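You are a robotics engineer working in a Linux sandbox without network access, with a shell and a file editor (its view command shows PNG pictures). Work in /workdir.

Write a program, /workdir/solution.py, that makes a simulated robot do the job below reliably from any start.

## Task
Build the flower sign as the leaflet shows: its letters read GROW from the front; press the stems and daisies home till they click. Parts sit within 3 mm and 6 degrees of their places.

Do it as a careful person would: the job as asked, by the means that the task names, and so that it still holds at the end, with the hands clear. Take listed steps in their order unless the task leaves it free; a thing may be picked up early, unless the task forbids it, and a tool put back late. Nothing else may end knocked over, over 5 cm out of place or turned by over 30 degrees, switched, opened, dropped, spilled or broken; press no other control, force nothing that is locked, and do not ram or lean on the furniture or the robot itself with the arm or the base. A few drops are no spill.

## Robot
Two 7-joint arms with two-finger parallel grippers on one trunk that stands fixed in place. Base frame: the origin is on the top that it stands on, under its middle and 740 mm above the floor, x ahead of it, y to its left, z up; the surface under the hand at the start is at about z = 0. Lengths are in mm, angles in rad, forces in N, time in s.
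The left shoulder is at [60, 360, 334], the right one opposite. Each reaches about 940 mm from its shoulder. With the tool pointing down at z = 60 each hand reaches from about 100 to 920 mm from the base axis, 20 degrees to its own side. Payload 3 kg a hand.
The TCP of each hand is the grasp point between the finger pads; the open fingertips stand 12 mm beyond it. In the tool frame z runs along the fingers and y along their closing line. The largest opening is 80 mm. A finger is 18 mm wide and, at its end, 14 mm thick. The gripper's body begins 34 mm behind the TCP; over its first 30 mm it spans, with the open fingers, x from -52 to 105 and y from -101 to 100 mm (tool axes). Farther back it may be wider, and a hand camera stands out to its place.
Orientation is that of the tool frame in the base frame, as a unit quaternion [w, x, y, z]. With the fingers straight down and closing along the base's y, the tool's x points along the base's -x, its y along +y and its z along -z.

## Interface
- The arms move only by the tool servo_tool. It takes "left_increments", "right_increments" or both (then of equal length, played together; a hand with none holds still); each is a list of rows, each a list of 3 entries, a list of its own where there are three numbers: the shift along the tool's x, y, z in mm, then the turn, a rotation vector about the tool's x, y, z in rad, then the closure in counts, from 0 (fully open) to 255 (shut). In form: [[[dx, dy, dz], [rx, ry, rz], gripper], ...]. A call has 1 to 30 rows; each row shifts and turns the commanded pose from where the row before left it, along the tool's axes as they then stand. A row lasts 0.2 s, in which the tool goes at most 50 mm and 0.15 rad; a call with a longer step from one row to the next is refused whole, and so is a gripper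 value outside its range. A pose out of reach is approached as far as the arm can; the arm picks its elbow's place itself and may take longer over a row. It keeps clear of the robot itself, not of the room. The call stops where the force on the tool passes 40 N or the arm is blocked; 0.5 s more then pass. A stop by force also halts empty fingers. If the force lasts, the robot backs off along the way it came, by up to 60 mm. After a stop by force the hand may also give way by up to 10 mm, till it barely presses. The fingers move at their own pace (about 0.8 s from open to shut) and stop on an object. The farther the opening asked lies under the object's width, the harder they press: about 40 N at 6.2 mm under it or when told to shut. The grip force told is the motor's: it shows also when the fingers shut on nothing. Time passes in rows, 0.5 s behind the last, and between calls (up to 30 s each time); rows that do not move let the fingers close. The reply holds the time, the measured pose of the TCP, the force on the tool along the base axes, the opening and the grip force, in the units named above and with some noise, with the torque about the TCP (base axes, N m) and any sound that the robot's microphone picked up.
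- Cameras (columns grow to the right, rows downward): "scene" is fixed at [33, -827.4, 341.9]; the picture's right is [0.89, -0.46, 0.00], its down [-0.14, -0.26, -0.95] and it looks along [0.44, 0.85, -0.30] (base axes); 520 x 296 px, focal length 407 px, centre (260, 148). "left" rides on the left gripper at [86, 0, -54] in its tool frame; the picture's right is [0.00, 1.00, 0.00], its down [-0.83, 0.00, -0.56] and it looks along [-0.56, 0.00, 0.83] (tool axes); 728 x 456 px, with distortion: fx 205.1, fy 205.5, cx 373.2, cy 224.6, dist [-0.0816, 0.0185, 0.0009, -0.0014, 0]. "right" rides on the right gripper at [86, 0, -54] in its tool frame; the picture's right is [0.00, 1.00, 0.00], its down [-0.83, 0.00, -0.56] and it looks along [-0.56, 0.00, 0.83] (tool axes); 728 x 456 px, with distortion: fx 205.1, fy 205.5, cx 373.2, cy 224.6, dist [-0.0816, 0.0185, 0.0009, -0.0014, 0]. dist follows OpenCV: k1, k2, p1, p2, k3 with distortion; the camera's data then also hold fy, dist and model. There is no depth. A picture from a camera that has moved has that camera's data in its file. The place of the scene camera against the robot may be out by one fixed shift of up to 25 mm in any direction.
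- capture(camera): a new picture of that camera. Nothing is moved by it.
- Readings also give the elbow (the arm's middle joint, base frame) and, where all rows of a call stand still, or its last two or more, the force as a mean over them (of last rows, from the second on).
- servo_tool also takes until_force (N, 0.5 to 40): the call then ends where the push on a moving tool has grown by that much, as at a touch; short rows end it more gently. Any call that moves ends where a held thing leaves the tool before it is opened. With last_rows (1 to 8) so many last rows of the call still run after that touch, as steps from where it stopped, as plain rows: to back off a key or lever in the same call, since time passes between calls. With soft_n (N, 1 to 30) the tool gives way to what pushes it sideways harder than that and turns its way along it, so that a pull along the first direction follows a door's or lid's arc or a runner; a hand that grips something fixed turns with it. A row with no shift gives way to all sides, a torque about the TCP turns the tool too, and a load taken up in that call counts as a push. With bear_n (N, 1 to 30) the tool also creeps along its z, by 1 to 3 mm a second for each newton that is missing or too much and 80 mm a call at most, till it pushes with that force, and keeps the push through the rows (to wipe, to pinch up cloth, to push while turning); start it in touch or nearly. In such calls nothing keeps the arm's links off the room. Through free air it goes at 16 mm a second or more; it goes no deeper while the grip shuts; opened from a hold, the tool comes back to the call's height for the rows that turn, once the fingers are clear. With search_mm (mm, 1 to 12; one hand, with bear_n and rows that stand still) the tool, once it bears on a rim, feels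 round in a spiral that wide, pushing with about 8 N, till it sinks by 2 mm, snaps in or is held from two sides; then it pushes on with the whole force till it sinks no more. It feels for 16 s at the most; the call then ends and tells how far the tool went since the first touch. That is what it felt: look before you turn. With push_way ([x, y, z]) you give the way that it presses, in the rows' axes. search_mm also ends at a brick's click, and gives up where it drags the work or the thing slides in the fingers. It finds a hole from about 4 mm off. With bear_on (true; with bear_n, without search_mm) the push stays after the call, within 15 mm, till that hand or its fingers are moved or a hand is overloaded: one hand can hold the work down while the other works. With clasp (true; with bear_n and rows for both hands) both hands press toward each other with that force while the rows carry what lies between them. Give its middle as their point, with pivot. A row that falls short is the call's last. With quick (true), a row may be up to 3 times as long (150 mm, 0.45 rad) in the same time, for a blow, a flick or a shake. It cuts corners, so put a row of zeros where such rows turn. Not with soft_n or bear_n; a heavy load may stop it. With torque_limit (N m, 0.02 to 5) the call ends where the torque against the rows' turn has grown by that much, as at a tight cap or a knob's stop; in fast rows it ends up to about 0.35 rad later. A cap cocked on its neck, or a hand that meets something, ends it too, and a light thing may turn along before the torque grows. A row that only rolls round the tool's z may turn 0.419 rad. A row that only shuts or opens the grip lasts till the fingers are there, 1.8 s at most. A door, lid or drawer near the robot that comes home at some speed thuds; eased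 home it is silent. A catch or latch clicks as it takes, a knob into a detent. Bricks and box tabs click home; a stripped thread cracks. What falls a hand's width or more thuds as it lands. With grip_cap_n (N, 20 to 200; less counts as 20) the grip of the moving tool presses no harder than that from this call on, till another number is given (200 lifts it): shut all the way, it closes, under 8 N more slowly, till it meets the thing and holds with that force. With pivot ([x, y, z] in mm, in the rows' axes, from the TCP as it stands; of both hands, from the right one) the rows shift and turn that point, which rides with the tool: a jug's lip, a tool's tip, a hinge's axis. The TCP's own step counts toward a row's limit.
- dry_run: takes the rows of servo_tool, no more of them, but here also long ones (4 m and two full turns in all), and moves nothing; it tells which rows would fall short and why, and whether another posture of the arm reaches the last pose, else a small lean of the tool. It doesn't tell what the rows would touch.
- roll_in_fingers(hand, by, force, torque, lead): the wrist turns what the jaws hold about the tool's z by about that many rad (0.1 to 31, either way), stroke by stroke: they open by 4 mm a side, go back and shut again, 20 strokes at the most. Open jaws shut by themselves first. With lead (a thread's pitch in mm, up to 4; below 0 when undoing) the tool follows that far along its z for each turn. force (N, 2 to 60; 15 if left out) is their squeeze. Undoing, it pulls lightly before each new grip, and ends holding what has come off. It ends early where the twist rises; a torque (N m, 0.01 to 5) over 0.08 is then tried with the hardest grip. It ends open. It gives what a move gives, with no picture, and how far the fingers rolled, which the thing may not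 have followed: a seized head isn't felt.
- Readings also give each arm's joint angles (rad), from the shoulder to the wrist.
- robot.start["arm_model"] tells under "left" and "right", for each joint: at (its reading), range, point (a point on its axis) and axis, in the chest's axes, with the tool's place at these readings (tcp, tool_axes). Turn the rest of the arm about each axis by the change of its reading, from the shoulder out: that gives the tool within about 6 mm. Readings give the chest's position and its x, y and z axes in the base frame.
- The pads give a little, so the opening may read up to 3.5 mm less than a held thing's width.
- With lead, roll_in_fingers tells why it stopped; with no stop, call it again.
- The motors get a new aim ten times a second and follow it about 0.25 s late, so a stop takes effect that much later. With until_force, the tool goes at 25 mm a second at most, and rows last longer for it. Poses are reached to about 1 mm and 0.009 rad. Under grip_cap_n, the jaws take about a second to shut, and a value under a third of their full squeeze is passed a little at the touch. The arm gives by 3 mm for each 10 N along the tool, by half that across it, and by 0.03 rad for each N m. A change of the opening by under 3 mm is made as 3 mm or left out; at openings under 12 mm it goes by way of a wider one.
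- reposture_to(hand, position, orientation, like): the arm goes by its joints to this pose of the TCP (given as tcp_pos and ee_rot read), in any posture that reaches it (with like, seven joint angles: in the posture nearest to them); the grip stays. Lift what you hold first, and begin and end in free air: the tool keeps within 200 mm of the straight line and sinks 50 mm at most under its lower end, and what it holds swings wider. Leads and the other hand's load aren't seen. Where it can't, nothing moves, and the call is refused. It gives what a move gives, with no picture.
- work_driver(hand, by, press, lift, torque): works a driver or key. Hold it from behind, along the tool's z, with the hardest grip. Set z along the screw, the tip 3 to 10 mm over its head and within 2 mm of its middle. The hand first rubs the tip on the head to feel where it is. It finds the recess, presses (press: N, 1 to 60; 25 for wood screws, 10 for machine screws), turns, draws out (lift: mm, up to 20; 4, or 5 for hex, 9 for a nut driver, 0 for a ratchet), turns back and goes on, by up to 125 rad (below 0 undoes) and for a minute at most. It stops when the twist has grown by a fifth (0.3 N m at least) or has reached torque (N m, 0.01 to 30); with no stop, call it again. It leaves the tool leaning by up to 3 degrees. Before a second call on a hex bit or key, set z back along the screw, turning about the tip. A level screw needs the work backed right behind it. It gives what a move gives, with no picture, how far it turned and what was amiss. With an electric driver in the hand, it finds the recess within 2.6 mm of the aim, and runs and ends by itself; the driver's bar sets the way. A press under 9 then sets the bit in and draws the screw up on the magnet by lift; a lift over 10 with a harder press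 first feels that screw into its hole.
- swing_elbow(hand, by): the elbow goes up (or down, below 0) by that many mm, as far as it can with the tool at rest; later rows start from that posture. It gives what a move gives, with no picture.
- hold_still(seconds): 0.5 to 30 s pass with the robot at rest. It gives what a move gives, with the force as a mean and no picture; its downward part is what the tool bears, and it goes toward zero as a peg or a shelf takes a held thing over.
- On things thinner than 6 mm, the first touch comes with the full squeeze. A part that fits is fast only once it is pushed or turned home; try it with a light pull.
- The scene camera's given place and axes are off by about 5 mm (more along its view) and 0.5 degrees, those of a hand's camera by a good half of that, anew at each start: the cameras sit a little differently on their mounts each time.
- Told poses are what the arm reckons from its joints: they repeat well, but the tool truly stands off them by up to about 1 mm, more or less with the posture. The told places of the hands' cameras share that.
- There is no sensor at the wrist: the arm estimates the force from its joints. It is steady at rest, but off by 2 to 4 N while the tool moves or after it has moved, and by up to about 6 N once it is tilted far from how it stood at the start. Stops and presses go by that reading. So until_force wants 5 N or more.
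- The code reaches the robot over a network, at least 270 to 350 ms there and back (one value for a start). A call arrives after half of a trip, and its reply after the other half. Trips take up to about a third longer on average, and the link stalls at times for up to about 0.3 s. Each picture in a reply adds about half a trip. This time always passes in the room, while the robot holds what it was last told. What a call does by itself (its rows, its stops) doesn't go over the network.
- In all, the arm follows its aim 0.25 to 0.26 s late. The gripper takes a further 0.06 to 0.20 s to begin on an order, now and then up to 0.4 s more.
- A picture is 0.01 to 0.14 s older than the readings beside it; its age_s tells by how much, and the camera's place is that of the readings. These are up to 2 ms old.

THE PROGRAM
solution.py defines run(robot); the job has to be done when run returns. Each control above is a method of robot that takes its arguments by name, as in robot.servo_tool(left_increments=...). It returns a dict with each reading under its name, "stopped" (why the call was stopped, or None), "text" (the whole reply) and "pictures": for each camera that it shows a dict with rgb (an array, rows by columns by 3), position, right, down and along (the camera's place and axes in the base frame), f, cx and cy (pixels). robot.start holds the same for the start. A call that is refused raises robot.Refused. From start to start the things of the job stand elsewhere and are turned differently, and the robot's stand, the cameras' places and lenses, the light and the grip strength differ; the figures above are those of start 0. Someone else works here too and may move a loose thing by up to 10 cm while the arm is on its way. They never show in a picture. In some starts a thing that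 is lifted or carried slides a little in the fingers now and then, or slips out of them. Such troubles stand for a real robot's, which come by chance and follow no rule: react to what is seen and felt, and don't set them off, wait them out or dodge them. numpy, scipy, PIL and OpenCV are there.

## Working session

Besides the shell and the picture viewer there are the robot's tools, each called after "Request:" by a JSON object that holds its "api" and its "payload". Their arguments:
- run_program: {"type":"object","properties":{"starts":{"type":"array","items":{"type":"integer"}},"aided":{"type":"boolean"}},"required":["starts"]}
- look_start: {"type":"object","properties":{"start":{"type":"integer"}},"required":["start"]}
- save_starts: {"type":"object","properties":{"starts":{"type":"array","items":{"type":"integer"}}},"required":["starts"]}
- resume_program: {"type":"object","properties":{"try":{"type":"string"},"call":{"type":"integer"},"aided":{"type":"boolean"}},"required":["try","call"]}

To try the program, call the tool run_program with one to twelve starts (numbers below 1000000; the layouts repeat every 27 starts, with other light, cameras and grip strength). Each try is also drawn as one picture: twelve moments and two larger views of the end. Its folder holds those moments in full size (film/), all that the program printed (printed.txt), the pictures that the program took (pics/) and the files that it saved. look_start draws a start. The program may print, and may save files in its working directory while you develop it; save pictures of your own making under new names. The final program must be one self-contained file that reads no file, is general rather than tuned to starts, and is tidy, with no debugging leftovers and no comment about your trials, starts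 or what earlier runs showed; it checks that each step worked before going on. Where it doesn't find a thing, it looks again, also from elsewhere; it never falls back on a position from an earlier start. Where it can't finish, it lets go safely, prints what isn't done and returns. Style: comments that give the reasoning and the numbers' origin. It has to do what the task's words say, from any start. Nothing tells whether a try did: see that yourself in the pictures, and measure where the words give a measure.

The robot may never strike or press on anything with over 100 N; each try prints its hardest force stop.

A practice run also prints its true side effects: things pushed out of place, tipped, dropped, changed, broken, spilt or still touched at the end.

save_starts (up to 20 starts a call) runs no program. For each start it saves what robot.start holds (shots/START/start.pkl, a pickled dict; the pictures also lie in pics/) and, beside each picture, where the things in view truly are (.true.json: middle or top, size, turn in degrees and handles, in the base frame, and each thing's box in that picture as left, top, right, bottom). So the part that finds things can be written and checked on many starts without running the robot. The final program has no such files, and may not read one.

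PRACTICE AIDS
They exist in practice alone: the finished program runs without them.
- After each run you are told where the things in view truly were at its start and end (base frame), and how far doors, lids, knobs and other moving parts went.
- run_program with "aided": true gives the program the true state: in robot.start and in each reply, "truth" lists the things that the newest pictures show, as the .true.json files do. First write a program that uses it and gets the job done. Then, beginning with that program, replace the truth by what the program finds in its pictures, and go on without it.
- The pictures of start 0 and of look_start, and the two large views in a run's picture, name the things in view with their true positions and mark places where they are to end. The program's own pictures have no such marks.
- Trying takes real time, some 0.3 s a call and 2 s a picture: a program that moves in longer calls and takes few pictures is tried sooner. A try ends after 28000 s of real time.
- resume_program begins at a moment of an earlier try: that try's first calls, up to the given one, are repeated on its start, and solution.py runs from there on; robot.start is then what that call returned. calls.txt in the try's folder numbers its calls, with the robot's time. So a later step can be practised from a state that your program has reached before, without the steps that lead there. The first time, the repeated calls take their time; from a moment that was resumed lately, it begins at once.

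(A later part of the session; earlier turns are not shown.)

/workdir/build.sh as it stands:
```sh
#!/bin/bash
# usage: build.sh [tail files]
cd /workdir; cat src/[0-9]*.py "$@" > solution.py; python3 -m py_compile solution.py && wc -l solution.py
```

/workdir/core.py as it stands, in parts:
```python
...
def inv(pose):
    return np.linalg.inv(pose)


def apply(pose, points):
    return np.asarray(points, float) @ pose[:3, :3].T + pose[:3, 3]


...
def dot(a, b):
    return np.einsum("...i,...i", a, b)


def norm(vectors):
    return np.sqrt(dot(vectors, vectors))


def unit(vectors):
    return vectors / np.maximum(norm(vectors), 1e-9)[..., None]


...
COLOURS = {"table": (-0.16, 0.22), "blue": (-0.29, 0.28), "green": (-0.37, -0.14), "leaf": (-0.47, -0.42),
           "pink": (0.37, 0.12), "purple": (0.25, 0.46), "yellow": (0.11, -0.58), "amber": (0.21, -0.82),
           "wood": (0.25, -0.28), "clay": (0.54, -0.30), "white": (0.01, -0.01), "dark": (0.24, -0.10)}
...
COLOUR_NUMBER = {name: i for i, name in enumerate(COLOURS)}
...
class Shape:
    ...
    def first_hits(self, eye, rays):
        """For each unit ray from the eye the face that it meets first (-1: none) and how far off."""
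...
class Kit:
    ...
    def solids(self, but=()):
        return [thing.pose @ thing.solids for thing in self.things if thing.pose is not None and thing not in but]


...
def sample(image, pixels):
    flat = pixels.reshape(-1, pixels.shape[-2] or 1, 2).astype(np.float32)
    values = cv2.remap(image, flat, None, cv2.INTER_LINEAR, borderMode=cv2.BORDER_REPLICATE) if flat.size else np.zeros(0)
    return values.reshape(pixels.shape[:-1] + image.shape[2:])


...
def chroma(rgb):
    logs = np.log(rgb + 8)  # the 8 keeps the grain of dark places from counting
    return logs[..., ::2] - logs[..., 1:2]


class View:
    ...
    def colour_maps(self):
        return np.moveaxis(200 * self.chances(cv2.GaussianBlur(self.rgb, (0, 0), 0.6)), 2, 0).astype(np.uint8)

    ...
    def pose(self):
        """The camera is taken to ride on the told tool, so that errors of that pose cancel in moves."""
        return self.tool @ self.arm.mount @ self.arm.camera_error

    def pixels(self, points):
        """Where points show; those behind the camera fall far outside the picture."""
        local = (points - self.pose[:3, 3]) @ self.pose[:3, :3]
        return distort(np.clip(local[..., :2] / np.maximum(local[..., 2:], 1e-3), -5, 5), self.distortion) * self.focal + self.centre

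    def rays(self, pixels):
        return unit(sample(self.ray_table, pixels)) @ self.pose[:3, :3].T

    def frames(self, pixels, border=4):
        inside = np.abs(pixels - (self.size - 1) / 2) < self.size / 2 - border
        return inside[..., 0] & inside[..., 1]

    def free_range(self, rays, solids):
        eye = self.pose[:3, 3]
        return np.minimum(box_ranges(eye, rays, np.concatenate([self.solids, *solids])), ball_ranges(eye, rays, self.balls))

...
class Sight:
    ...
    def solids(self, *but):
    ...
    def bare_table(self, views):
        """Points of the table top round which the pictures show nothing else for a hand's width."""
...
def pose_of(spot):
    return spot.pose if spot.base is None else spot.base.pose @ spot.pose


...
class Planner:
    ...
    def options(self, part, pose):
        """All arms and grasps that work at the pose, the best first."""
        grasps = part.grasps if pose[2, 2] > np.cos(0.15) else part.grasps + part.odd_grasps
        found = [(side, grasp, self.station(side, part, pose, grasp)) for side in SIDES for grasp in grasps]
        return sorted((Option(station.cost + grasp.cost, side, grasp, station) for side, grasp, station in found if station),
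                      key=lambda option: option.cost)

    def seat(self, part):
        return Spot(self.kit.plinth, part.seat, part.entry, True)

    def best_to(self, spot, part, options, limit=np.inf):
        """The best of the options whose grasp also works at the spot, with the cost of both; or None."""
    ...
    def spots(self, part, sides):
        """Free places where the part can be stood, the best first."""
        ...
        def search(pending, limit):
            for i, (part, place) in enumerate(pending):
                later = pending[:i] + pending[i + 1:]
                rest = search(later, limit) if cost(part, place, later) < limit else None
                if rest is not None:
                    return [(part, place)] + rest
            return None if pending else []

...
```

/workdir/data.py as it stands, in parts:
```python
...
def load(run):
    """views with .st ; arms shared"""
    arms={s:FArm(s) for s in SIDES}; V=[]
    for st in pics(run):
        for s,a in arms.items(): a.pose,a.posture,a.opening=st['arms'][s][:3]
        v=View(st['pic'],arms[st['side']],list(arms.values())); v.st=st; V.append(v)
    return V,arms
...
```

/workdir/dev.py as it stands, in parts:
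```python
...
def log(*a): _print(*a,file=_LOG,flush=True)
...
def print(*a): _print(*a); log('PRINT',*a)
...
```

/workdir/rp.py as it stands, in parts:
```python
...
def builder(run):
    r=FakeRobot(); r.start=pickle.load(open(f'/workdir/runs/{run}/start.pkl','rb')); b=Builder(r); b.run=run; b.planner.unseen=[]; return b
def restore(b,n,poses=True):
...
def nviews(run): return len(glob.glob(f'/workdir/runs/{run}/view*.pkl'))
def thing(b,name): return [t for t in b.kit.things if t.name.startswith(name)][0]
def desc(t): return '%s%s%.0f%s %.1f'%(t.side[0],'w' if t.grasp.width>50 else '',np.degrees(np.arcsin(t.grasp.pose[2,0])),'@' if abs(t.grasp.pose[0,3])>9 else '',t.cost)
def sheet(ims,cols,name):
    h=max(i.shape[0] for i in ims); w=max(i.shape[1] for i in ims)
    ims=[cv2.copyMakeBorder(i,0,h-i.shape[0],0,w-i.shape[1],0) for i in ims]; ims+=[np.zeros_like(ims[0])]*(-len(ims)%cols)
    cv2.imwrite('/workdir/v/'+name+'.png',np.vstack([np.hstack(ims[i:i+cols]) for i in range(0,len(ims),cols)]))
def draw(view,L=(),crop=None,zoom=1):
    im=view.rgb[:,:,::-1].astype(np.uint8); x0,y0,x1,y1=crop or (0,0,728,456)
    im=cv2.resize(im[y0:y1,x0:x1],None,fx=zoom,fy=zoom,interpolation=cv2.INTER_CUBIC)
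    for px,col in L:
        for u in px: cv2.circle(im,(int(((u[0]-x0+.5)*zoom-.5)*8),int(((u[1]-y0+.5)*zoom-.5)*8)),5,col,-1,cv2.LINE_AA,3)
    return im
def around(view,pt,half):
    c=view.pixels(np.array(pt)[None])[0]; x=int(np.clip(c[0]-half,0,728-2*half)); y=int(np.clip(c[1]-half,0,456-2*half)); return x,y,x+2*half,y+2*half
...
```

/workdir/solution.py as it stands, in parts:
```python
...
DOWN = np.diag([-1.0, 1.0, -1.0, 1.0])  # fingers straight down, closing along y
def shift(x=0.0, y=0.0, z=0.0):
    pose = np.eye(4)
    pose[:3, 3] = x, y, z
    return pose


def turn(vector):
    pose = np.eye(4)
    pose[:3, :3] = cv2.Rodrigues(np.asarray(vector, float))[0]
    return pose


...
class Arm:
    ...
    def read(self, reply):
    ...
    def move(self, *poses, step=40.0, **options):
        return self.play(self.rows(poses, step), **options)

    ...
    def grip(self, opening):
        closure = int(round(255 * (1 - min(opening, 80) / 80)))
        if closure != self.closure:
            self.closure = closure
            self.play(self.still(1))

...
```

```bash
cd /workdir; grep -n "===\|PRINT\|ORDER\|INSPECT\|inspected\| find " runs/031_start119/log.txt | sed -n '14,75p' | cut -c1-190
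```

```text
42:   find purple daisy m 0.45 n 282 0.5s [327. -22.  -0.] err [-0.1 -0.2  0.2] tilt 0.1/0
44:INSPECT G
63:   inspected G [0.45 0.38 0.49 0.45 0.53 0.47 0.51 0.45] err [-0.1  0.8  0.1] tilt 0.8/2 dyaw -0.1
64:INSPECT R
71:   inspected R [0.6  0.44] err [0.5 0.6 0.1] tilt 0.2/0 dyaw 0.1
72:ORDER ['G', 'R', 'O', 'W'] 3s
73:=== TAKE G r-12 cost 1.2  real 524
94:PRINT Setback: the G slipped out of the fingers
114:   find G m 0.39 n 335 1.4s [375. 404.   9.] err [  1.9   2.3 -12.9] tilt 89.9/108 dyaw 0.6
116:INSPECT G
119:   find G m 0.39 n 195 0.7s [371. 407.   9.] err [ -0.7   1.3 -13. ] tilt 90.0/108 dyaw -7.0
122:   find G m 0.49 n 383 1.6s [374. 403.  32.] err [-0.4  0.4  0.2] tilt 108.2/108 dyaw -0.1
123:   inspected G [0.51 0.41 0.22 0.22 0.14 0.14 0.15 0.17 0.08 0.07 0.15 0.13] err [-0.4  0.4  0.2] tilt 108.2/108 dyaw -0.1
124:ORDER ['R', 'O', 'W', 'G'] 31s
125:=== TAKE R r0 cost 0.6  real 681
140:=== PUT R seat
166:=== DONE
167:=== TAKE O l24 cost 1.6  real 788
185:PRINT Setback: the O slipped out of the fingers
206:   find O m 0.51 n 240 0.3s [269. 482.  21.] err [-0.  -0.1 -0. ] tilt 0.3/2 dyaw -179.8
208:ORDER ['O', 'W', 'G'] 12s
209:=== TAKE O l-24 cost 1.6  real 876
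225:=== PUT O seat
254:=== DONE
255:=== TAKE W l0 cost 0.8  real 1002
272:=== PUT W seat
307:=== DONE
308:=== TAKE G lw70 cost 9.6 RELAY real 1142
324:=== PUT G ('spot', None, array([360.,  80.,   9.]))
339:=== DONE
354:   find G m 0.54 n 390 1.1s [361.  79.   9.] err [ 0.2 -0.7 -0.5] tilt 90.6/90 dyaw -0.0
356:INSPECT G
359:   find G m 0.56 n 207 0.6s [361.  80.   9.] err [-0.3 -0.4  0.2] tilt 89.7/90 dyaw -0.4
362:   find G m 0.54 n 382 1.0s [361.  80.   9.] err [-0.2 -0.6 -0.2] tilt 90.3/90 dyaw -0.3
363:   inspected G [0.6  0.45 0.14 0.16 0.21 0.12 0.18 0.17 0.16 0.17 0.18 0.18] err [-0.2 -0.6 -0.2] tilt 90.3/90 dyaw -0.3
364:=== TAKE G lw-90 cost 10.2 RELAY real 1268
379:=== PUT G ('spot', None, array([360.,  80.,   9.]))
391:=== DONE
407:   find G m 0.54 n 395 1.1s [361.  79.   9.] err [ 0.8 -1.2 -0.2] tilt 90.3/90 dyaw 0.6
409:INSPECT G
412:   find G m 0.56 n 209 0.6s [361.  79.   9.] err [ 0.6 -0.5  0.2] tilt 89.7/90 dyaw 0.6
415:   find G m 0.53 n 380 0.9s [361.  79.   9.] err [ 0.5 -0.5 -0.1] tilt 90.2/90 dyaw 0.6
416:   inspected G [0.6  0.43 0.23 0.23 0.28 0.27 0.13 0.08 0.17 0.17 0.17 0.17] err [ 0.5 -0.5 -0.1] tilt 90.2/90 dyaw 0.6
417:=== TAKE G lw-90 cost 10.2 RELAY real 1360
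432:=== PUT G ('spot', None, array([360.,  80.,   9.]))
444:=== DONE
460:   find G m 0.54 n 403 1.1s [360.  78.   9.] err [ 0.7 -0.5 -0.3] tilt 90.5/90 dyaw 0.4
462:INSPECT G
465:   find G m 0.56 n 209 0.7s [360.  79.   9.] err [0.6 0.1 0.2] tilt 89.7/90 dyaw 0.3
468:   find G m 0.55 n 387 1.1s [360.  79.   9.] err [ 0.7 -0.  -0.1] tilt 90.2/90 dyaw 0.3
469:   inspected G [0.61 0.43 0.11 0.2  0.19 0.21 0.25 0.27 0.18 0.18 0.14 0.17] err [ 0.7 -0.  -0.1] tilt 90.2/90 dyaw 0.3
470:=== TAKE G lw-90 cost 10.2 RELAY real 1443
485:=== PUT G ('spot', None, array([360.,  80.,   9.]))
486:PRINT Setback: the left arm cannot put the G down as it holds it
487:PRINT Setback: there is no place where the G can be set down
488:PRINT Setback: there is no place where the G can be set down
489:PRINT Setback: there is no place where the G can be set down
490:PRINT Setback: there is no place where the G can be set down
491:PRINT Setback: there is no place where the G can be set down
492:PRINT Setback: there is no place where the G can be set down
493:PRINT Setback: there is no place where the G can be set down
494:PRINT Setback: there is no place where the G can be set down
```

```bash
cd /workdir; grep -n "===\|PRINT\|ORDER\|INSPECT\|inspected\| find " runs/031_start115/log.txt | sed -n '14,70p' | cut -c1-190; ls runs/031_start115 runs/031_start115/film | head -30
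```

```text
43:   find purple daisy m 0.44 n 330 0.5s [ 441. -182.    0.] err [-1.1 -1.   0.3] tilt 0.1/0
45:INSPECT G
62:   inspected G [0.61 0.54 0.63 0.56 0.62 0.56 0.6  0.54] err [-0.4 -0.1  0. ] tilt 1.3/2 dyaw -0.4
63:INSPECT R
69:   inspected R [0.47 0.36] err [-0.5 -0.3  0.1] tilt 0.3/0 dyaw -1.3
70:ORDER ['W', 'O', 'R', 'G'] 19s
71:=== TAKE W l30@ cost 2.4  real 604
87:=== PUT W seat
92:PRINT Setback: the W slipped out of the fingers
110:   find W m 0.42 n 352 1.2s [684. 459.  38.] err [ 8.5 -1.2  7.4] tilt 90.4/80 dyaw -65.4
112:INSPECT W
115:   find W m 0.33 n 149 0.8s [613. 449.  26.] err [ 0.1 -4.3  1.7] tilt 79.4/80 dyaw -52.7
121:   find W m 0.25 n 312 1.4s [614. 463.  37.] err [1.7 4.3 7.5] tilt 90.0/80 dyaw -66.4
122:   inspected W [0.2  0.17 0.13 0.19 0.18 0.18 0.14 0.13 0.19 0.14 0.16 0.12] err [1.7 4.3 7.5] tilt 90.0/80 dyaw -66.4
123:ORDER ['W', 'O', 'R', 'G'] 17s
124:=== TAKE W l55 cost 2.0  real 726
136:PRINT Setback: the left hand ended 10 mm from its aim (stopped in row 2 (left hand): the force on the tool changed by as much as was asked; the commanded pose now lies on the row's line,
137:ORDER ['W', 'O', 'R', 'G'] 21s
138:=== TAKE W l55 cost 2.2  real 789
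150:PRINT Setback: the left hand ended 9 mm from its aim (stopped in row 2 (left hand): the force on the tool changed by as much as was asked; the commanded pose now lies on the row's line, 
151:ORDER ['W', 'O', 'R', 'G'] 18s
152:=== TAKE W l60@ cost 2.8  real 852
170:PRINT Setback: the W slipped out of the fingers
191:   find W m 0.16 n 159 1.0s [709. 396.  37.] err [  8.2 -10.1  28.5] tilt 90.0/90 dyaw 152.4
211:   find W m 0.35 n 370 1.4s [648. 432.   9.] err [ 1.5 -0.5 -0.7] tilt 91.2/90 dyaw -0.7
213:INSPECT W
217:   find W m 0.20 n 156 0.9s [685. 433.  21.] err [ 6.8  5.2 44. ] tilt 0.1/90 dyaw 11.6
222:   find W m 0.34 n 322 1.3s [646. 433.  10.] err [0.1 0.4 0.2] tilt 91.0/90 dyaw 179.5
223:   inspected W [0.38 0.14 0.15 0.14 0.12 0.12 0.13 0.12 0.11 0.14 0.09 0.17] err [0.1 0.4 0.2] tilt 91.0/90 dyaw 179.5
224:PRINT Setback: no way was found to bring the G and the R and the O and the W into place
239:   find G m 0.66 n 246 0.3s [301. 468.  21.] err [-0.6 -1.   0. ] tilt 0.6/2 dyaw -0.1
241:   find R m 0.53 n 205 0.1s [235. 445.  21.] err [-1.  -0.9  0. ] tilt 0.7/0 dyaw -0.4
243:   find O m 0.53 n 313 0.1s [203. 534.  21.] err [ 0.5 -0.1  0. ] tilt 0.6/2 dyaw 0.0
245:   find W m 0.14 n 103 0.5s [650. 614.   9.] err [-47.  212.2  -0. ] tilt 90.0/90 dyaw -45.9
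264:   find W m 0.15 n 326 1.0s [679. 453.   9.] err [ 1.4 -6.7  0.1] tilt 90.0/90 dyaw 99.0
283:   find W m 0.13 n 333 1.1s [672. 450.  -9.] err [-10.9  -6.7  -5. ] tilt 66.3/90 dyaw 107.0
315:   find W m 0.18 n 358 2.5s [644. 432.  37.] err [ -6.5 -12.   28.4] tilt 90.1/90 dyaw 92.0
352:   find W m 0.08 n 467 1.5s [514. 449.  21.] err [-163.8   21.4   43.9] tilt 0.2/90 dyaw 136.8
354:PRINT Setback: the W was not found
377:   find W m 0.37 n 332 1.4s [647. 433.   9.] err [ 0.5  0.1 -0.3] tilt 90.5/90 dyaw 179.5
379:INSPECT G
392:   inspected G [0.63 0.52 0.62 0.52 0.64 0.56 0.62 0.54] err [-0.3 -0.2  0. ] tilt 1.1/2 dyaw -0.4
393:INSPECT R
399:   inspected R [0.49 0.37] err [-0.9 -0.2  0.1] tilt 0.4/0 dyaw -1.1
400:INSPECT W
404:   find W m 0.19 n 167 0.8s [668. 418.  21.] err [-10.2  -9.9  44. ] tilt 0.1/90 dyaw 141.9
409:   find W m 0.39 n 324 0.6s [647. 433.   9.] err [ 0.3  0.1 -0.2] tilt 90.3/90 dyaw 179.8
410:   inspected W [0.39 0.17 0.12 0.15 0.13 0.15 0.15 0.14 0.12 0.15 0.14 0.14] err [ 0.3  0.1 -0.2] tilt 90.3/90 dyaw 179.8
411:PRINT Setback: no way was found to bring the G and the R and the O and the W into place
426:   find G m 0.66 n 247 0.4s [301. 468.  21.] err [-0.7 -0.7 -0. ] tilt 0.2/2 dyaw -0.1
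428:   find R m 0.57 n 198 0.1s [235. 445.  21.] err [-0.8 -0.6 -0. ] tilt 0.3/0 dyaw -0.4
430:   find O m 0.53 n 315 0.1s [203. 534.  21.] err [0.3 0.5 0. ] tilt 0.6/2 dyaw -0.4
432:   find W m 0.11 n 389 0.5s [516. 410.  40.] err [-147.4  -30.9    5.7] tilt 141.7/90 dyaw -63.8
451:   find W m 0.14 n 279 1.4s [719. 399.  13.] err [ 10.8 -18.4   1.1] tilt 95.2/90 dyaw -163.8
470:   find W m 0.15 n 324 1.4s [679. 455.   9.] err [ 1.6 -5.  -0. ] tilt 90.0/90 dyaw 99.2
500:   find W m 0.08 n 533 1.4s [608. 606.  21.] err [-70.3 178.   44. ] tilt 0.1/90 dyaw 163.6
536:   find W m 0.10 n 462 1.5s [624. 653.  21.] err [-53.8 225.   44. ] tilt 0.2/90 dyaw 161.0
runs/031_start115:
calls.txt
film
film.png
log.txt
pics
printed.txt
solution.py
start.pkl
view000.pkl
view001.pkl
view002.pkl
view003.pkl
view004.pkl
view005.pkl
view006.pkl
view007.pkl
view008.pkl
view009.pkl
view010.pkl
view011.pkl
view012.pkl
view013.pkl
view014.pkl
view015.pkl
view016.pkl
view017.pkl
view018.pkl
view019.pkl
view020.pkl
```

```bash
cd /workdir; sed -n '93,123p;171,223p' runs/031_start115/log.txt | grep "view" | tr '\n' ' '; echo; sed -n '354,364p' runs/031_start119/log.txt | grep view; cat > t71.py <<'E'
from rp import *
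b=builder('031_start115'); ims=[]
for n in map(int,sys.argv[1].split(',')):
    v=restore(b,n); ims.append(draw(v))
sheet(ims,2,'a')
E
timeout 100 python3 t71.py 13,14,15,16
```

```text
  #72 view014 left   #75 view015 left   #78 view016 left   #84 view017 left   #126 view025 left   #129 view026 left   #133 view027 left   #136 view028 left   #140 view029 left   #145 view030 left 
  #249 view051 left
  #252 view052 left
```

View /workdir/v/a.png

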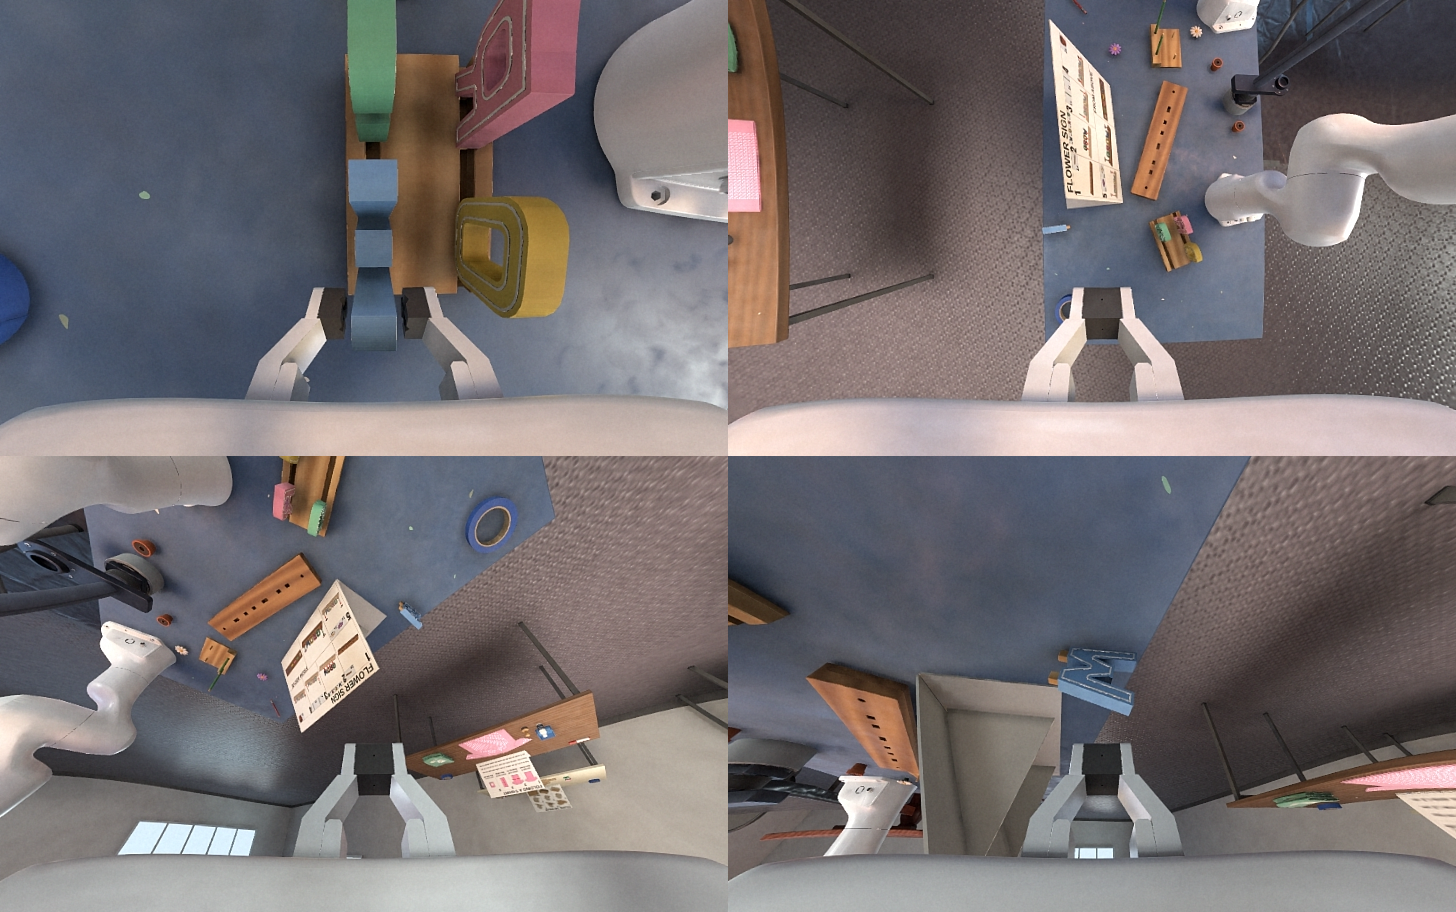

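```bash
cd /workdir; cat > t72.py <<'E'
from rp import *
import t44
for run,n,name in (('031_start119',52,'G'),('031_start115',30,'W')):
    b=builder(run); v=restore(b,n); p=thing(b,name); P=b.planner
    P.bare_table=b.sight.bare_table([restore(b,i,False) for i in range(6)]); v=restore(b,n)
    if name=='W': p.pose=restore(b,n+1).st['poses']['W'] if 0 else p.pose
    print(run,p.pose.round(2),len(P.bare_table),[q.name for q in b.kit.parts if q.fitted])
    t=time.time(); takes=P.options(p,p.pose); print('takes',len(takes),'%.1fs'%(time.time()-t),[(desc(t),int(t.grasp.pose[2,3]),round(t.grasp.pose[2,2],2)) for t in takes[:30]])
    leaves=P.options(p,pose_of(P.seat(p))); print('leaves',[desc(t) for t in leaves[:10]])
    for spot in P.spots(p,(takes[0].side,leaves[0].side)):
        a=P.best_to(spot,p,leaves[:10]); c=P.best_to(spot,p,takes[:16]); d=P.best_to(spot,p,takes)
        print(spot.base and spot.base.name,pose_of(spot)[:3,3],'second',a and desc(a),'first',c and desc(c),'all',d and desc(d))
E
timeout 500 python3 t72.py
```

```text
031_start119 [[  0.     0.01   1.   361.18]
 [  1.     0.01  -0.    79.32]
 [ -0.01   1.    -0.01   8.9 ]
 [  0.     0.     0.     1.  ]] 214 ['R', 'O', 'W']
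takes 4 0.2s [('lw70 2.8', 17, np.float64(0.34)), ('rw70 2.8', 17, np.float64(0.34)), ('lw50 8.9', 24, np.float64(0.64)), ('rw50 8.9', 24, np.float64(0.64))]
leaves ['r0 0.1', 'r0 0.2', 'r12 0.3', 'r12 0.4', 'r-12 0.4', 'r-12 0.5', 'r24 0.5', 'r0@ 0.5', 'r-24 0.6', 'r0@ 0.6']
letter holder [358.08 404.65  21.  ] second r-12 1.2 first None all None
letter holder [358.08 404.65  21.  ] second r-12 1.3 first None all None
letter holder [289.77 389.35  21.  ] second r0 0.8 first None all None
letter holder [289.77 389.35  21.  ] second r0 0.7 first None all None
letter holder [347.8  450.52  21.  ] second r-24 1.7 first None all None
letter holder [347.8  450.52  21.  ] second None first None all None
letter holder [279.49 435.21  21.  ] second r-24 1.6 first None all None
letter holder [279.49 435.21  21.  ] second r-12 2.9 first None all None
letter holder [337.53 496.38  21.  ] second None first None all None
letter holder [337.53 496.38  21.  ] second None first None all None
letter holder [269.22 481.08  21.  ] second None first None all None
letter holder [269.22 481.08  21.  ] second None first None all None
None [360.  80.  11.] second r0 0.3 first None all None
None [360.  80.  11.] second r0 0.3 first None all None
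None [360.  80.  11.] second r0 0.3 first None all None
None [360.  80.  11.] second r0 0.2 first None all None
None [360.  80.  11.] second r0 0.2 first None all None
None [360.  80.  11.] second r0 0.2 first None all None
None [ 360. -120.   11.] second r0 0.3 first None all None
None [ 360. -120.   11.] second r0 0.4 first None all None
None [ 360. -120.   11.] second r0 0.3 first None all None
None [ 360. -120.   11.] second r0 0.3 first None all None
None [ 360. -120.   11.] second r0 0.3 first None all None
None [ 360. -120.   11.] second r0 0.3 first None all None
None [120. -80.  11.] second r12 1.3 first None all None
None [120. -80.  11.] second r12 1.6 first None all None
None [120. -80.  11.] second r12 1.3 first None all None
None [120. -80.  11.] second r12 1.2 first None all None
None [120. -80.  11.] second r12 1.7 first None all None
None [120. -80.  11.] second r12 1.2 first None all None
031_start115 [[ -0.15  -0.02   0.99 647.87]
 [ -0.99   0.    -0.15 432.28]
 [  0.    -1.    -0.02   8.92]
 [  0.     0.     0.     1.  ]] 264 []
takes 0 0.1s []
leaves ['r0 0.3', 'r-12 0.4', 'r12 0.5', 'r0@ 0.6', 'r-24 0.7', 'r0@ 0.7', 'r24 0.7', 'r-15@ 0.8', 'r15@ 0.9', 'r-35 0.9']Traceback (most recent call last):
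  File "/workdir/t72.py", line 10, in <module>
    for spot in P.spots(p,(takes[0].side,leaves[0].side)):
                           ~~~~~^^^
IndexError: list index out of range
```

```bash
cd /workdir; cat p_len.py | head -30; cat > p_tip.py <<'E'
def run(robot):
    arm=Arm(robot,'right')
    for lean,opening in ((0,17),(0,70),(45,17),(-30,17)):
        arm.grip(opening)
        base=shift(540,-330,0)@turn(np.radians(lean)*Y)@DOWN
        arm.move(shift(z=150)@base); arm.move(shift(z=28)@base)
        r=arm.move(shift(z=0)@base,step=1.0,until_force=5)
        r=arm.read(robot.hold_still(seconds=1))
        print(lean,opening,arm.pose[:3,3].round(2),r['right_contact_force'])
        arm.move(shift(z=-2)@arm.pose,step=.5); r=arm.read(robot.hold_still(seconds=1))
        print('  +2',arm.pose[:3,3].round(2),r['right_contact_force'])
        arm.move(shift(z=150)@base)
E
cp solution.py sol_031.py; ./build.sh p_tip.py; python3 - <<'E'
import pickle
L=pickle.load(open('/workdir/layouts.pkl','rb')); print(type(L)); 
for t in L[7]: print(t['name'],t['centre'])
E
```

```text
_stem=stem
def stem(name,x,length):
    p=_stem(name,x,length); neck=length-TIP_LENGTH+DN; length+=DL
    p.shape=Shape(lathe([(4-CF,0),(4,CF),(4,neck),(3,neck),(3,length-CT),(3-CT,length)],*["leaf"]*4,*["wood"]*3,sides=16)); return p
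2189 solution.py
<class 'dict'>
sign plinth [294.0, 155.0, 14.0]
gee letter [302.0, 469.0, 53.0]
ar letter [236.0, 446.0, 53.0]
oh letter [202.0, 534.0, 53.0]
double-u letter [269.0, 556.0, 53.0]
little pot [77.0, -128.0, 14.0]
little pot [8.0, 102.0, 14.0]
long stem [298.0, -235.0, 75.0]
daisy head [143.0, -257.0, 9.0]
daisy head [442.0, -181.0, 9.0]
letter holder [251.0, 503.0, 11.0]
short stem [296.0, -155.0, 57.0]
leaflet [538.0, 170.0, 133.0]
pencil [600.0, -400.0, 4.0]
flower holder [257.0, -195.0, 14.0]
```

```bash
cd /workdir; sed -i 's/shift(540,-330,0)/shift(400,-520,0)/' p_tip.py; echo "    raise RuntimeError('probe only')" >> p_tip.py; ./build.sh p_tip.py
```

```text
2190 solution.py
```

Request:
{"api": "run_program", "payload": {"starts": [115], "aided": true}}

```text
start 115: the program crashed; ended at 73 s after 33 calls; force stops 0; side effects: none; picture: runs/032_start115/film.png
truly, at the start (base frame, mm): sign plinth middle [294.0, 155.0, 14.0], turned 73.0 degrees; gee letter middle [302.0, 469.0, 53.0], turned 111.0 degrees; ar letter middle [236.0, 446.0, 53.0], turned -69.0 degrees; oh letter middle [202.0, 534.0, 53.0], turned -69.0 degrees; double-u letter middle [269.0, 556.0, 53.0], turned -69.0 degrees; little pot middle [77.0, -128.0, 14.0], turned 160.0 degrees; little pot middle [8.0, 102.0, 14.0], turned -90.0 degrees; daisy head middle [143.0, -257.0, 9.0], turned -49.0 degrees; daisy head middle [442.0, -181.0, 9.0], turned -14.0 degrees; leaflet middle [538.0, 170.0, 133.0], turned -85.0 degrees; letter holder middle [251.0, 503.0, 11.0], turned -69.0 degrees; masking tape middle [600.0, 740.0, 13.0], turned -90.0 degrees
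truly, at the end (base frame, mm): sign plinth middle [294.0, 155.0, 14.0], turned 73.0 degrees; gee letter middle [302.0, 469.0, 53.0], turned 111.0 degrees; ar letter middle [236.0, 446.0, 53.0], turned -69.0 degrees; oh letter middle [202.0, 534.0, 53.0], turned -69.0 degrees; double-u letter middle [269.0, 556.0, 53.0], turned -69.0 degrees; little pot middle [77.0, -128.0, 14.0], turned 160.0 degrees; little pot middle [8.0, 102.0, 14.0], turned -90.0 degrees; daisy head middle [143.0, -257.0, 9.0], turned -49.0 degrees; daisy head middle [442.0, -181.0, 9.0], turned -14.0 degrees; pencil middle [600.0, -400.0, 4.0], turned -50.0 degrees; letter holder middle [251.0, 503.0, 11.0], turned -69.0 degrees; masking tape middle [600.0, 740.0, 13.0], turned -90.0 degrees; flower holder middle [257.0, -195.0, 14.0], turned -89.0 degrees; leaflet middle [538.0, 170.0, 133.0], turned -85.0 degrees
0 17 [ 400.7 -520.2   12.3] [0.6, -1.5, -1.2]
  +2 [ 400.7 -520.2   12.3] [-0.8, -0.8, 5.0]
0 70 [ 398.8 -520.1   12.4] [0.8, -0.8, -0.3]
  +2 [ 398.9 -520.1   12.2] [-0.7, -1.1, 5.3]
45 17 [ 399.8 -520.6   15.1] [1.5, 2.0, 2.1]
  +2 [ 399.8 -520.6   15.1] [-0.1, 2.5, 9.2]
-30 17 [ 401.6 -521.6   43.8] [0.2, -0.5, 0.4]
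  +2 [ 402.1 -521.5   42.8] [1.0, 0.3, 1.0]
Traceback (most recent call last):
  File "solution.py", line 2190, in run
    raise RuntimeError('probe only')
RuntimeError: probe only
```

```bash
cd /workdir; cat > t73.py <<'E'
import re,glob,sys,numpy as np
rows=[]
for f in sorted(glob.glob('runs/031_*/log.txt')):
    cur=None
    for l in open(f):
        if l.startswith('=== PUT'): cur=[]; rows.append((f[5:17],l[8:22].strip(),cur))
        elif l.startswith('=== ') or l.startswith('DIP'): cur=None
        elif cur is not None and ' repos ' in l:
            m=re.search(r'\} \[([^\]]*)\] F .* w ([\d.]+) ([\d.]+) q \[([^\]]*)\]',l)
            if m and float(m[3])>5: cur.append([float(x) for x in m[1].split()])
rows=[r for r in rows if r[2]]
H=np.array([max(p[2] for p in r[2]) for r in rows]); N=np.array([len(r[2]) for r in rows])
print(len(rows),'height pct',np.percentile(H,[10,25,50,75,90,97]),'stops',np.bincount(N))
P=np.array([p for r in rows for p in r[2]]); print('x>600',(P[:,0]>600).mean(),'x<0',(P[:,0]<0).mean(),'|y|>750',(abs(P[:,1])>750).mean())
for r in rows[:45]: print(r[0],r[1],[tuple(int(x) for x in p) for p in r[2]])
E
python3 t73.py
```

```text
116 height pct [191.2   250.275 335.65  445.075 516.75  566.865] stops [ 0 12 43 20 16 10 13  0  1  0  1]
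x>600 0.02717391304347826 x<0 0.002717391304347826 |y|>750 0.005434782608695652
031_start111 G ('spot', 'pl [(248, 133, 346), (206, 108, 139)]
031_start111 G seat [(494, 113, 870), (302, -62, 1163), (-46, -136, 1216), (304, -110, 1189), (526, 88, 921), (244, 209, 152)]
031_start111 O seat [(264, 548, 292), (479, 564, 286), (503, 407, 273), (510, 283, 346), (494, 146, 447), (422, -46, 483), (206, 109, 208), (206, 109, 139)]
031_start111 W seat [(313, 530, 291), (198, 35, 249), (198, 34, 179)]
031_start111 R ('spot', 'le [(476, 523, 299), (322, 440, 131)]
031_start111 R seat [(294, 398, 181), (280, 335, 261), (232, 155, 458), (233, 155, 198)]
031_start111 long stem seat [(477, -194, 408), (244, 309, 220), (257, 302, 191)]
031_start111 long stem seat [(258, 302, 190)]
031_start111 long stem ('sp [(254, 248, 423), (205, 174, 513), (315, 149, 370), (374, 101, 313), (456, -37, 469), (360, -205, 186)]
031_start111 long stem ('sp [(361, -204, 186)]
031_start111 long stem ('sp [(360, -205, 255), (615, -299, 482), (360, -205, 186)]
031_start111 long stem ('sp [(361, -206, 186)]
031_start111 long stem ('sp [(359, -205, 185)]
031_start111 long stem ('sp [(364, -220, 191), (359, -204, 185)]
031_start111 long stem ('sp [(358, -204, 185)]
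031_start111 long stem ('sp [(513, 23, 664), (564, -19, 398), (530, -36, 343), (493, -56, 340), (396, -303, 599), (357, -204, 185)]
031_start111 long stem ('sp [(356, -205, 185)]
031_start111 long stem ('sp [(358, -208, 189)]
031_start111 long stem ('sp [(358, -207, 449), (332, -155, 232), (359, -194, 233), (360, -203, 450), (361, -204, 189)]
031_start111 long stem ('sp [(361, -205, 189)]
031_start111 long stem ('sp [(360, -201, 189)]
031_start115 W seat [(259, 582, 390), (396, 548, 266), (514, 443, 420), (497, 481, 617), (390, 547, 567), (634, 522, 151), (634, 522, 311), (667, 424, 251), (712, 422, 311), (712, 422, 151)]
031_start118 G seat [(373, 262, 407), (240, 151, 139)]
031_start118 R seat [(359, 363, 172), (399, 325, 172), (213, 108, 268), (213, 109, 198)]
031_start118 O seat [(370, 455, 392), (455, 438, 225), (519, 360, 567), (396, 20, 293), (205, 40, 268), (205, 41, 198)]
031_start118 W seat [(441, 458, 292), (431, 113, 289), (137, -133, 306), (196, -34, 179)]
031_start118 long stem seat [(370, -336, 445), (251, 224, 190)]
031_start118 short stem sea [(334, -191, 387), (188, -107, 156)]
031_start118 pot for the lo [(190, -236, 273), (257, 224, 200)]
031_start118 pot for the sh [(302, -213, 459), (188, -109, 161)]
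031_start118 white daisy se [(306, -117, 70), (375, -167, 208), (253, 223, 197)]
031_start118 purple daisy s [(270, -222, 129), (189, -105, 163)]
031_start119 R seat [(306, 123, 335), (239, 110, 139)]
031_start119 O seat [(270, 492, 137), (295, 496, 291), (419, 316, 308), (348, -83, 424), (239, 42, 199)]
031_start119 W seat [(338, 493, 202), (240, -34, 338), (240, -33, 178)]
031_start119 G ('spot', Non [(403, 409, 235), (388, 80, 241), (389, 80, 81)]
031_start119 G ('spot', Non [(380, 80, 78)]
031_start119 G ('spot', Non [(380, 80, 79)]
031_start122 W seat [(199, 148, 327), (146, 106, 137)]
031_start122 O seat [(304, 285, 414), (201, 110, 199)]
031_start122 R seat [(255, 137, 269), (255, 137, 199)]
031_start122 G seat [(322, 137, 268), (322, 137, 198)]
031_start122 short stem sea [(448, -343, 221), (536, -75, 455), (454, -58, 345), (366, -2, 277), (8, 122, 341), (37, 106, 155)]
031_start122 long stem seat [(431, -420, 446), (508, -139, 325), (389, 138, 451), (389, 139, 190)]
031_start123 R seat [(223, 583, 291), (543, 658, 522), (612, 583, 401), (401, 298, 353), (305, 289, 138)]
```

```bash
cd /workdir; cat > t74.py <<'E'
from rp import *
b=builder('031_start115'); ims=[]; W=np.array([676,428,9.])
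for n in (25,26,29,30,31,32):
    v=restore(b,n); c=around(v,W,70)
    ims.append(draw(v,crop=c,zoom=2)); m=v.colour_maps[COLOUR_NUMBER['blue']][c[1]:c[3],c[0]:c[2]]
    ims.append(cv2.resize(np.dstack([m]*3),None,fx=2,fy=2))
    px=v.pixels(W[None])[0].astype(int); print(n,v.pose[:3,3],v.cast,v.brightness)
sheet(ims,4,'a')
E
timeout 100 python3 t74.py
```

```text
25 [642.83 455.87 410.2 ] [ 0.06 -0.07] 103.0
26 [428.78 331.36 297.13] [ 0.02 -0.01] 107.0
29 [679.72 427.84 225.9 ] [ 0.13 -0.11] 92.0
30 [596.62 569.92 150.42] [ 0.1  -0.06] 94.0
31 [300.28 469.38 379.95] [ 0.15 -0.11] 106.0
32 [540.32 533.33 267.79] [ 0.12 -0.07] 105.0
```

View /workdir/v/a.png

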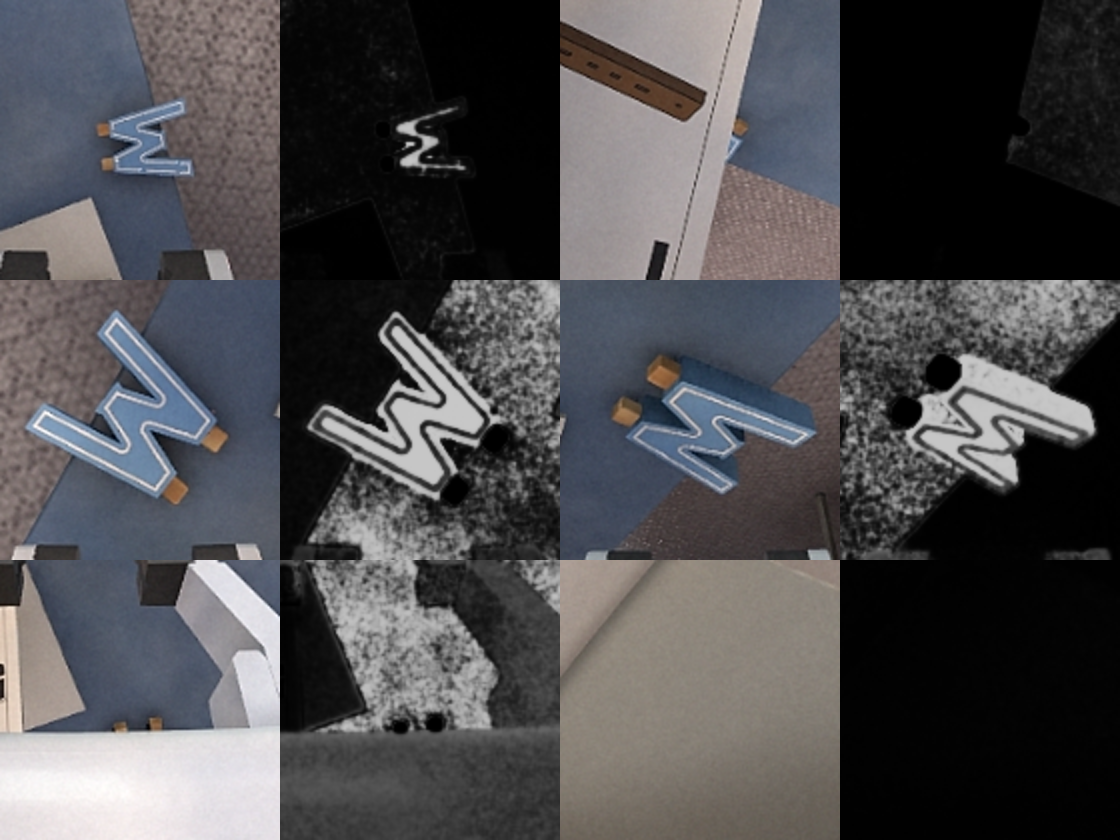

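```bash
cd /workdir; cat > t75.py <<'E'
from rp import *
out=[]
for run in sorted(glob.glob('runs/031_*')):
    run=run[5:]; b=builder(run); W=thing(b,'W'); rows=[]
    for n in range(6,nviews(run),2):
        try: v=restore(b,n)
        except Exception as e: continue
        if W.pose is None or any(a.part is W for a in b.arms.values()): continue
        sh=W.shape; pts=apply(W.pose,sh.probes); nr=sh.normals[sh.probe_faces]@W.pose[:3,:3].T; eye=v.pose[:3,3]
        px=v.pixels(pts); far=norm(pts-eye); rays=unit(pts-eye)
        h,r=sh.first_hits(apply(inv(W.pose),eye),rays@W.pose[:3,:3])
        ok=(sh.colours[sh.probe_faces]==COLOUR_NUMBER['blue'])&v.frames(px)&(dot(nr,rays)<-0.3)&(r>far-1)&(v.free_range(rays,b.sight.solids(W))>far-1)
        if ok.sum()<15: continue
        pixels = np.stack(np.meshgrid(np.arange(4, v.size[0], 5), np.arange(4, 300, 5)), axis=-1).reshape(-1, 2)
        ry=v.rays(pixels); spots = eye - ry * eye[2] / np.minimum(ry[:, 2:], -1e-3); rgb=cv2.GaussianBlur(v.rgb,(0,0),0.6)
        T=rgb[pixels[:,1],pixels[:,0]]; c=chroma(T)-COLOURS['table']; t=(norm(spots-[280,0,0])<600)&(norm(c-v.cast)<0.17)
        if t.sum()<200: continue
        tc=np.median(chroma(T[t]),axis=0); Wc=sample(rgb,px[ok][None])[0]
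        rows.append([*(np.median(chroma(Wc),axis=0)-tc),*np.percentile(Wc.max(axis=1)/v.brightness,[20,50,80]),*(np.median(chroma(Wc),axis=0)-v.cast),*(tc-v.cast),*np.percentile(chroma(T[t])[:,0]-tc[0],[5,95]),*np.percentile(T[t].max(axis=1)/v.brightness,[5,95]),far.mean()])
    rows=np.array(rows); print(run,len(rows),'W-table',np.median(rows[:,:2],axis=0),'sd',rows[:,:2].std(axis=0),'light',np.median(rows[:,2:5],axis=0),'W-cast',np.median(rows[:,5:7],axis=0),'sd',rows[:,5:7].std(axis=0),'T-cast',np.median(rows[:,7:9],axis=0),'sd',rows[:,7:9].std(axis=0),'Tspread',np.median(rows[:,9:13],axis=0),flush=True)
E
timeout 500 python3 t75.py
```

```text
031_start111 9 W-table [-0.07  0.01] sd [0.03 0.03] light [0.81 1.   1.17] W-cast [-0.24  0.23] sd [0.04 0.02] T-cast [-0.16  0.22] sd [0.01 0.01] Tspread [-0.04  0.05  0.75  1.16]
031_start115 14 W-table [-0.13  0.06] sd [0.04 0.03] light [0.87 1.43 1.61] W-cast [-0.28  0.25] sd [0.05 0.03] T-cast [-0.16  0.21] sd [0.03 0.03] Tspread [-0.06  0.07  0.77  1.31]
031_start118 10 W-table [-0.1   0.03] sd [0.05 0.04] light [0.86 1.05 1.24] W-cast [-0.25  0.24] sd [0.05 0.04] T-cast [-0.15  0.21] sd [0.01 0.01] Tspread [-0.04  0.06  0.73  1.2 ]
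031_start119 7 W-table [-0.09  0.02] sd [0.04 0.03] light [0.79 0.92 1.16] W-cast [-0.23  0.25] sd [0.04 0.04] T-cast [-0.16  0.22] sd [0.01 0.01] Tspread [-0.04  0.05  0.76  1.2 ]
031_start122 12 W-table [-0.04  0.01] sd [0.04 0.03] light [0.64 0.79 0.95] W-cast [-0.18  0.22] sd [0.06 0.03] T-cast [-0.14  0.21] sd [0.02 0.01] Tspread [-0.04  0.06  0.73  1.23]
031_start123 8 W-table [-0.07  0.01] sd [0.02 0.02] light [0.78 0.97 1.21] W-cast [-0.23  0.23] sd [0.03 0.02] T-cast [-0.16  0.22] sd [0.01 0.01] Tspread [-0.04  0.07  0.74  1.14]
031_start124 9 W-table [-0.09  0.02] sd [0.02 0.01] light [0.77 0.98 1.2 ] W-cast [-0.25  0.24] sd [0.04 0.02] T-cast [-0.17  0.21] sd [0.02 0.01] Tspread [-0.05  0.06  0.7   1.3 ]
031_start127 11 W-table [-0.09  0.03] sd [0.03 0.03] light [0.78 0.88 1.1 ] W-cast [-0.24  0.24] sd [0.05 0.03] T-cast [-0.16  0.22] sd [0.01 0.01] Tspread [-0.04  0.06  0.72  1.19]
031_start129 5 W-table [-0.1   0.04] sd [0.03 0.02] light [0.8  0.9  1.07] W-cast [-0.26  0.26] sd [0.03 0.03] T-cast [-0.16  0.21] sd [0.01 0.01] Tspread [-0.03  0.05  0.7   1.29]
031_start130 8 W-table [-0.09  0.04] sd [0.01 0.01] light [0.73 0.91 1.13] W-cast [-0.25  0.26] sd [0.02 0.02] T-cast [-0.17  0.22] sd [0.01 0.01] Tspread [-0.04  0.08  0.68  1.28]
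031_start131 9 W-table [-0.08  0.01] sd [0.04 0.03] light [0.65 0.8  1.21] W-cast [-0.24  0.23] sd [0.04 0.03] T-cast [-0.16  0.21] sd [0.02 0.01] Tspread [-0.04  0.07  0.65  1.2 ]
031_start134 9 W-table [-0.06  0.02] sd [0.03 0.03] light [0.79 0.95 1.12] W-cast [-0.22  0.24] sd [0.03 0.03] T-cast [-0.15  0.22] sd [0.02 0.  ] Tspread [-0.04  0.06  0.73  1.13]
```

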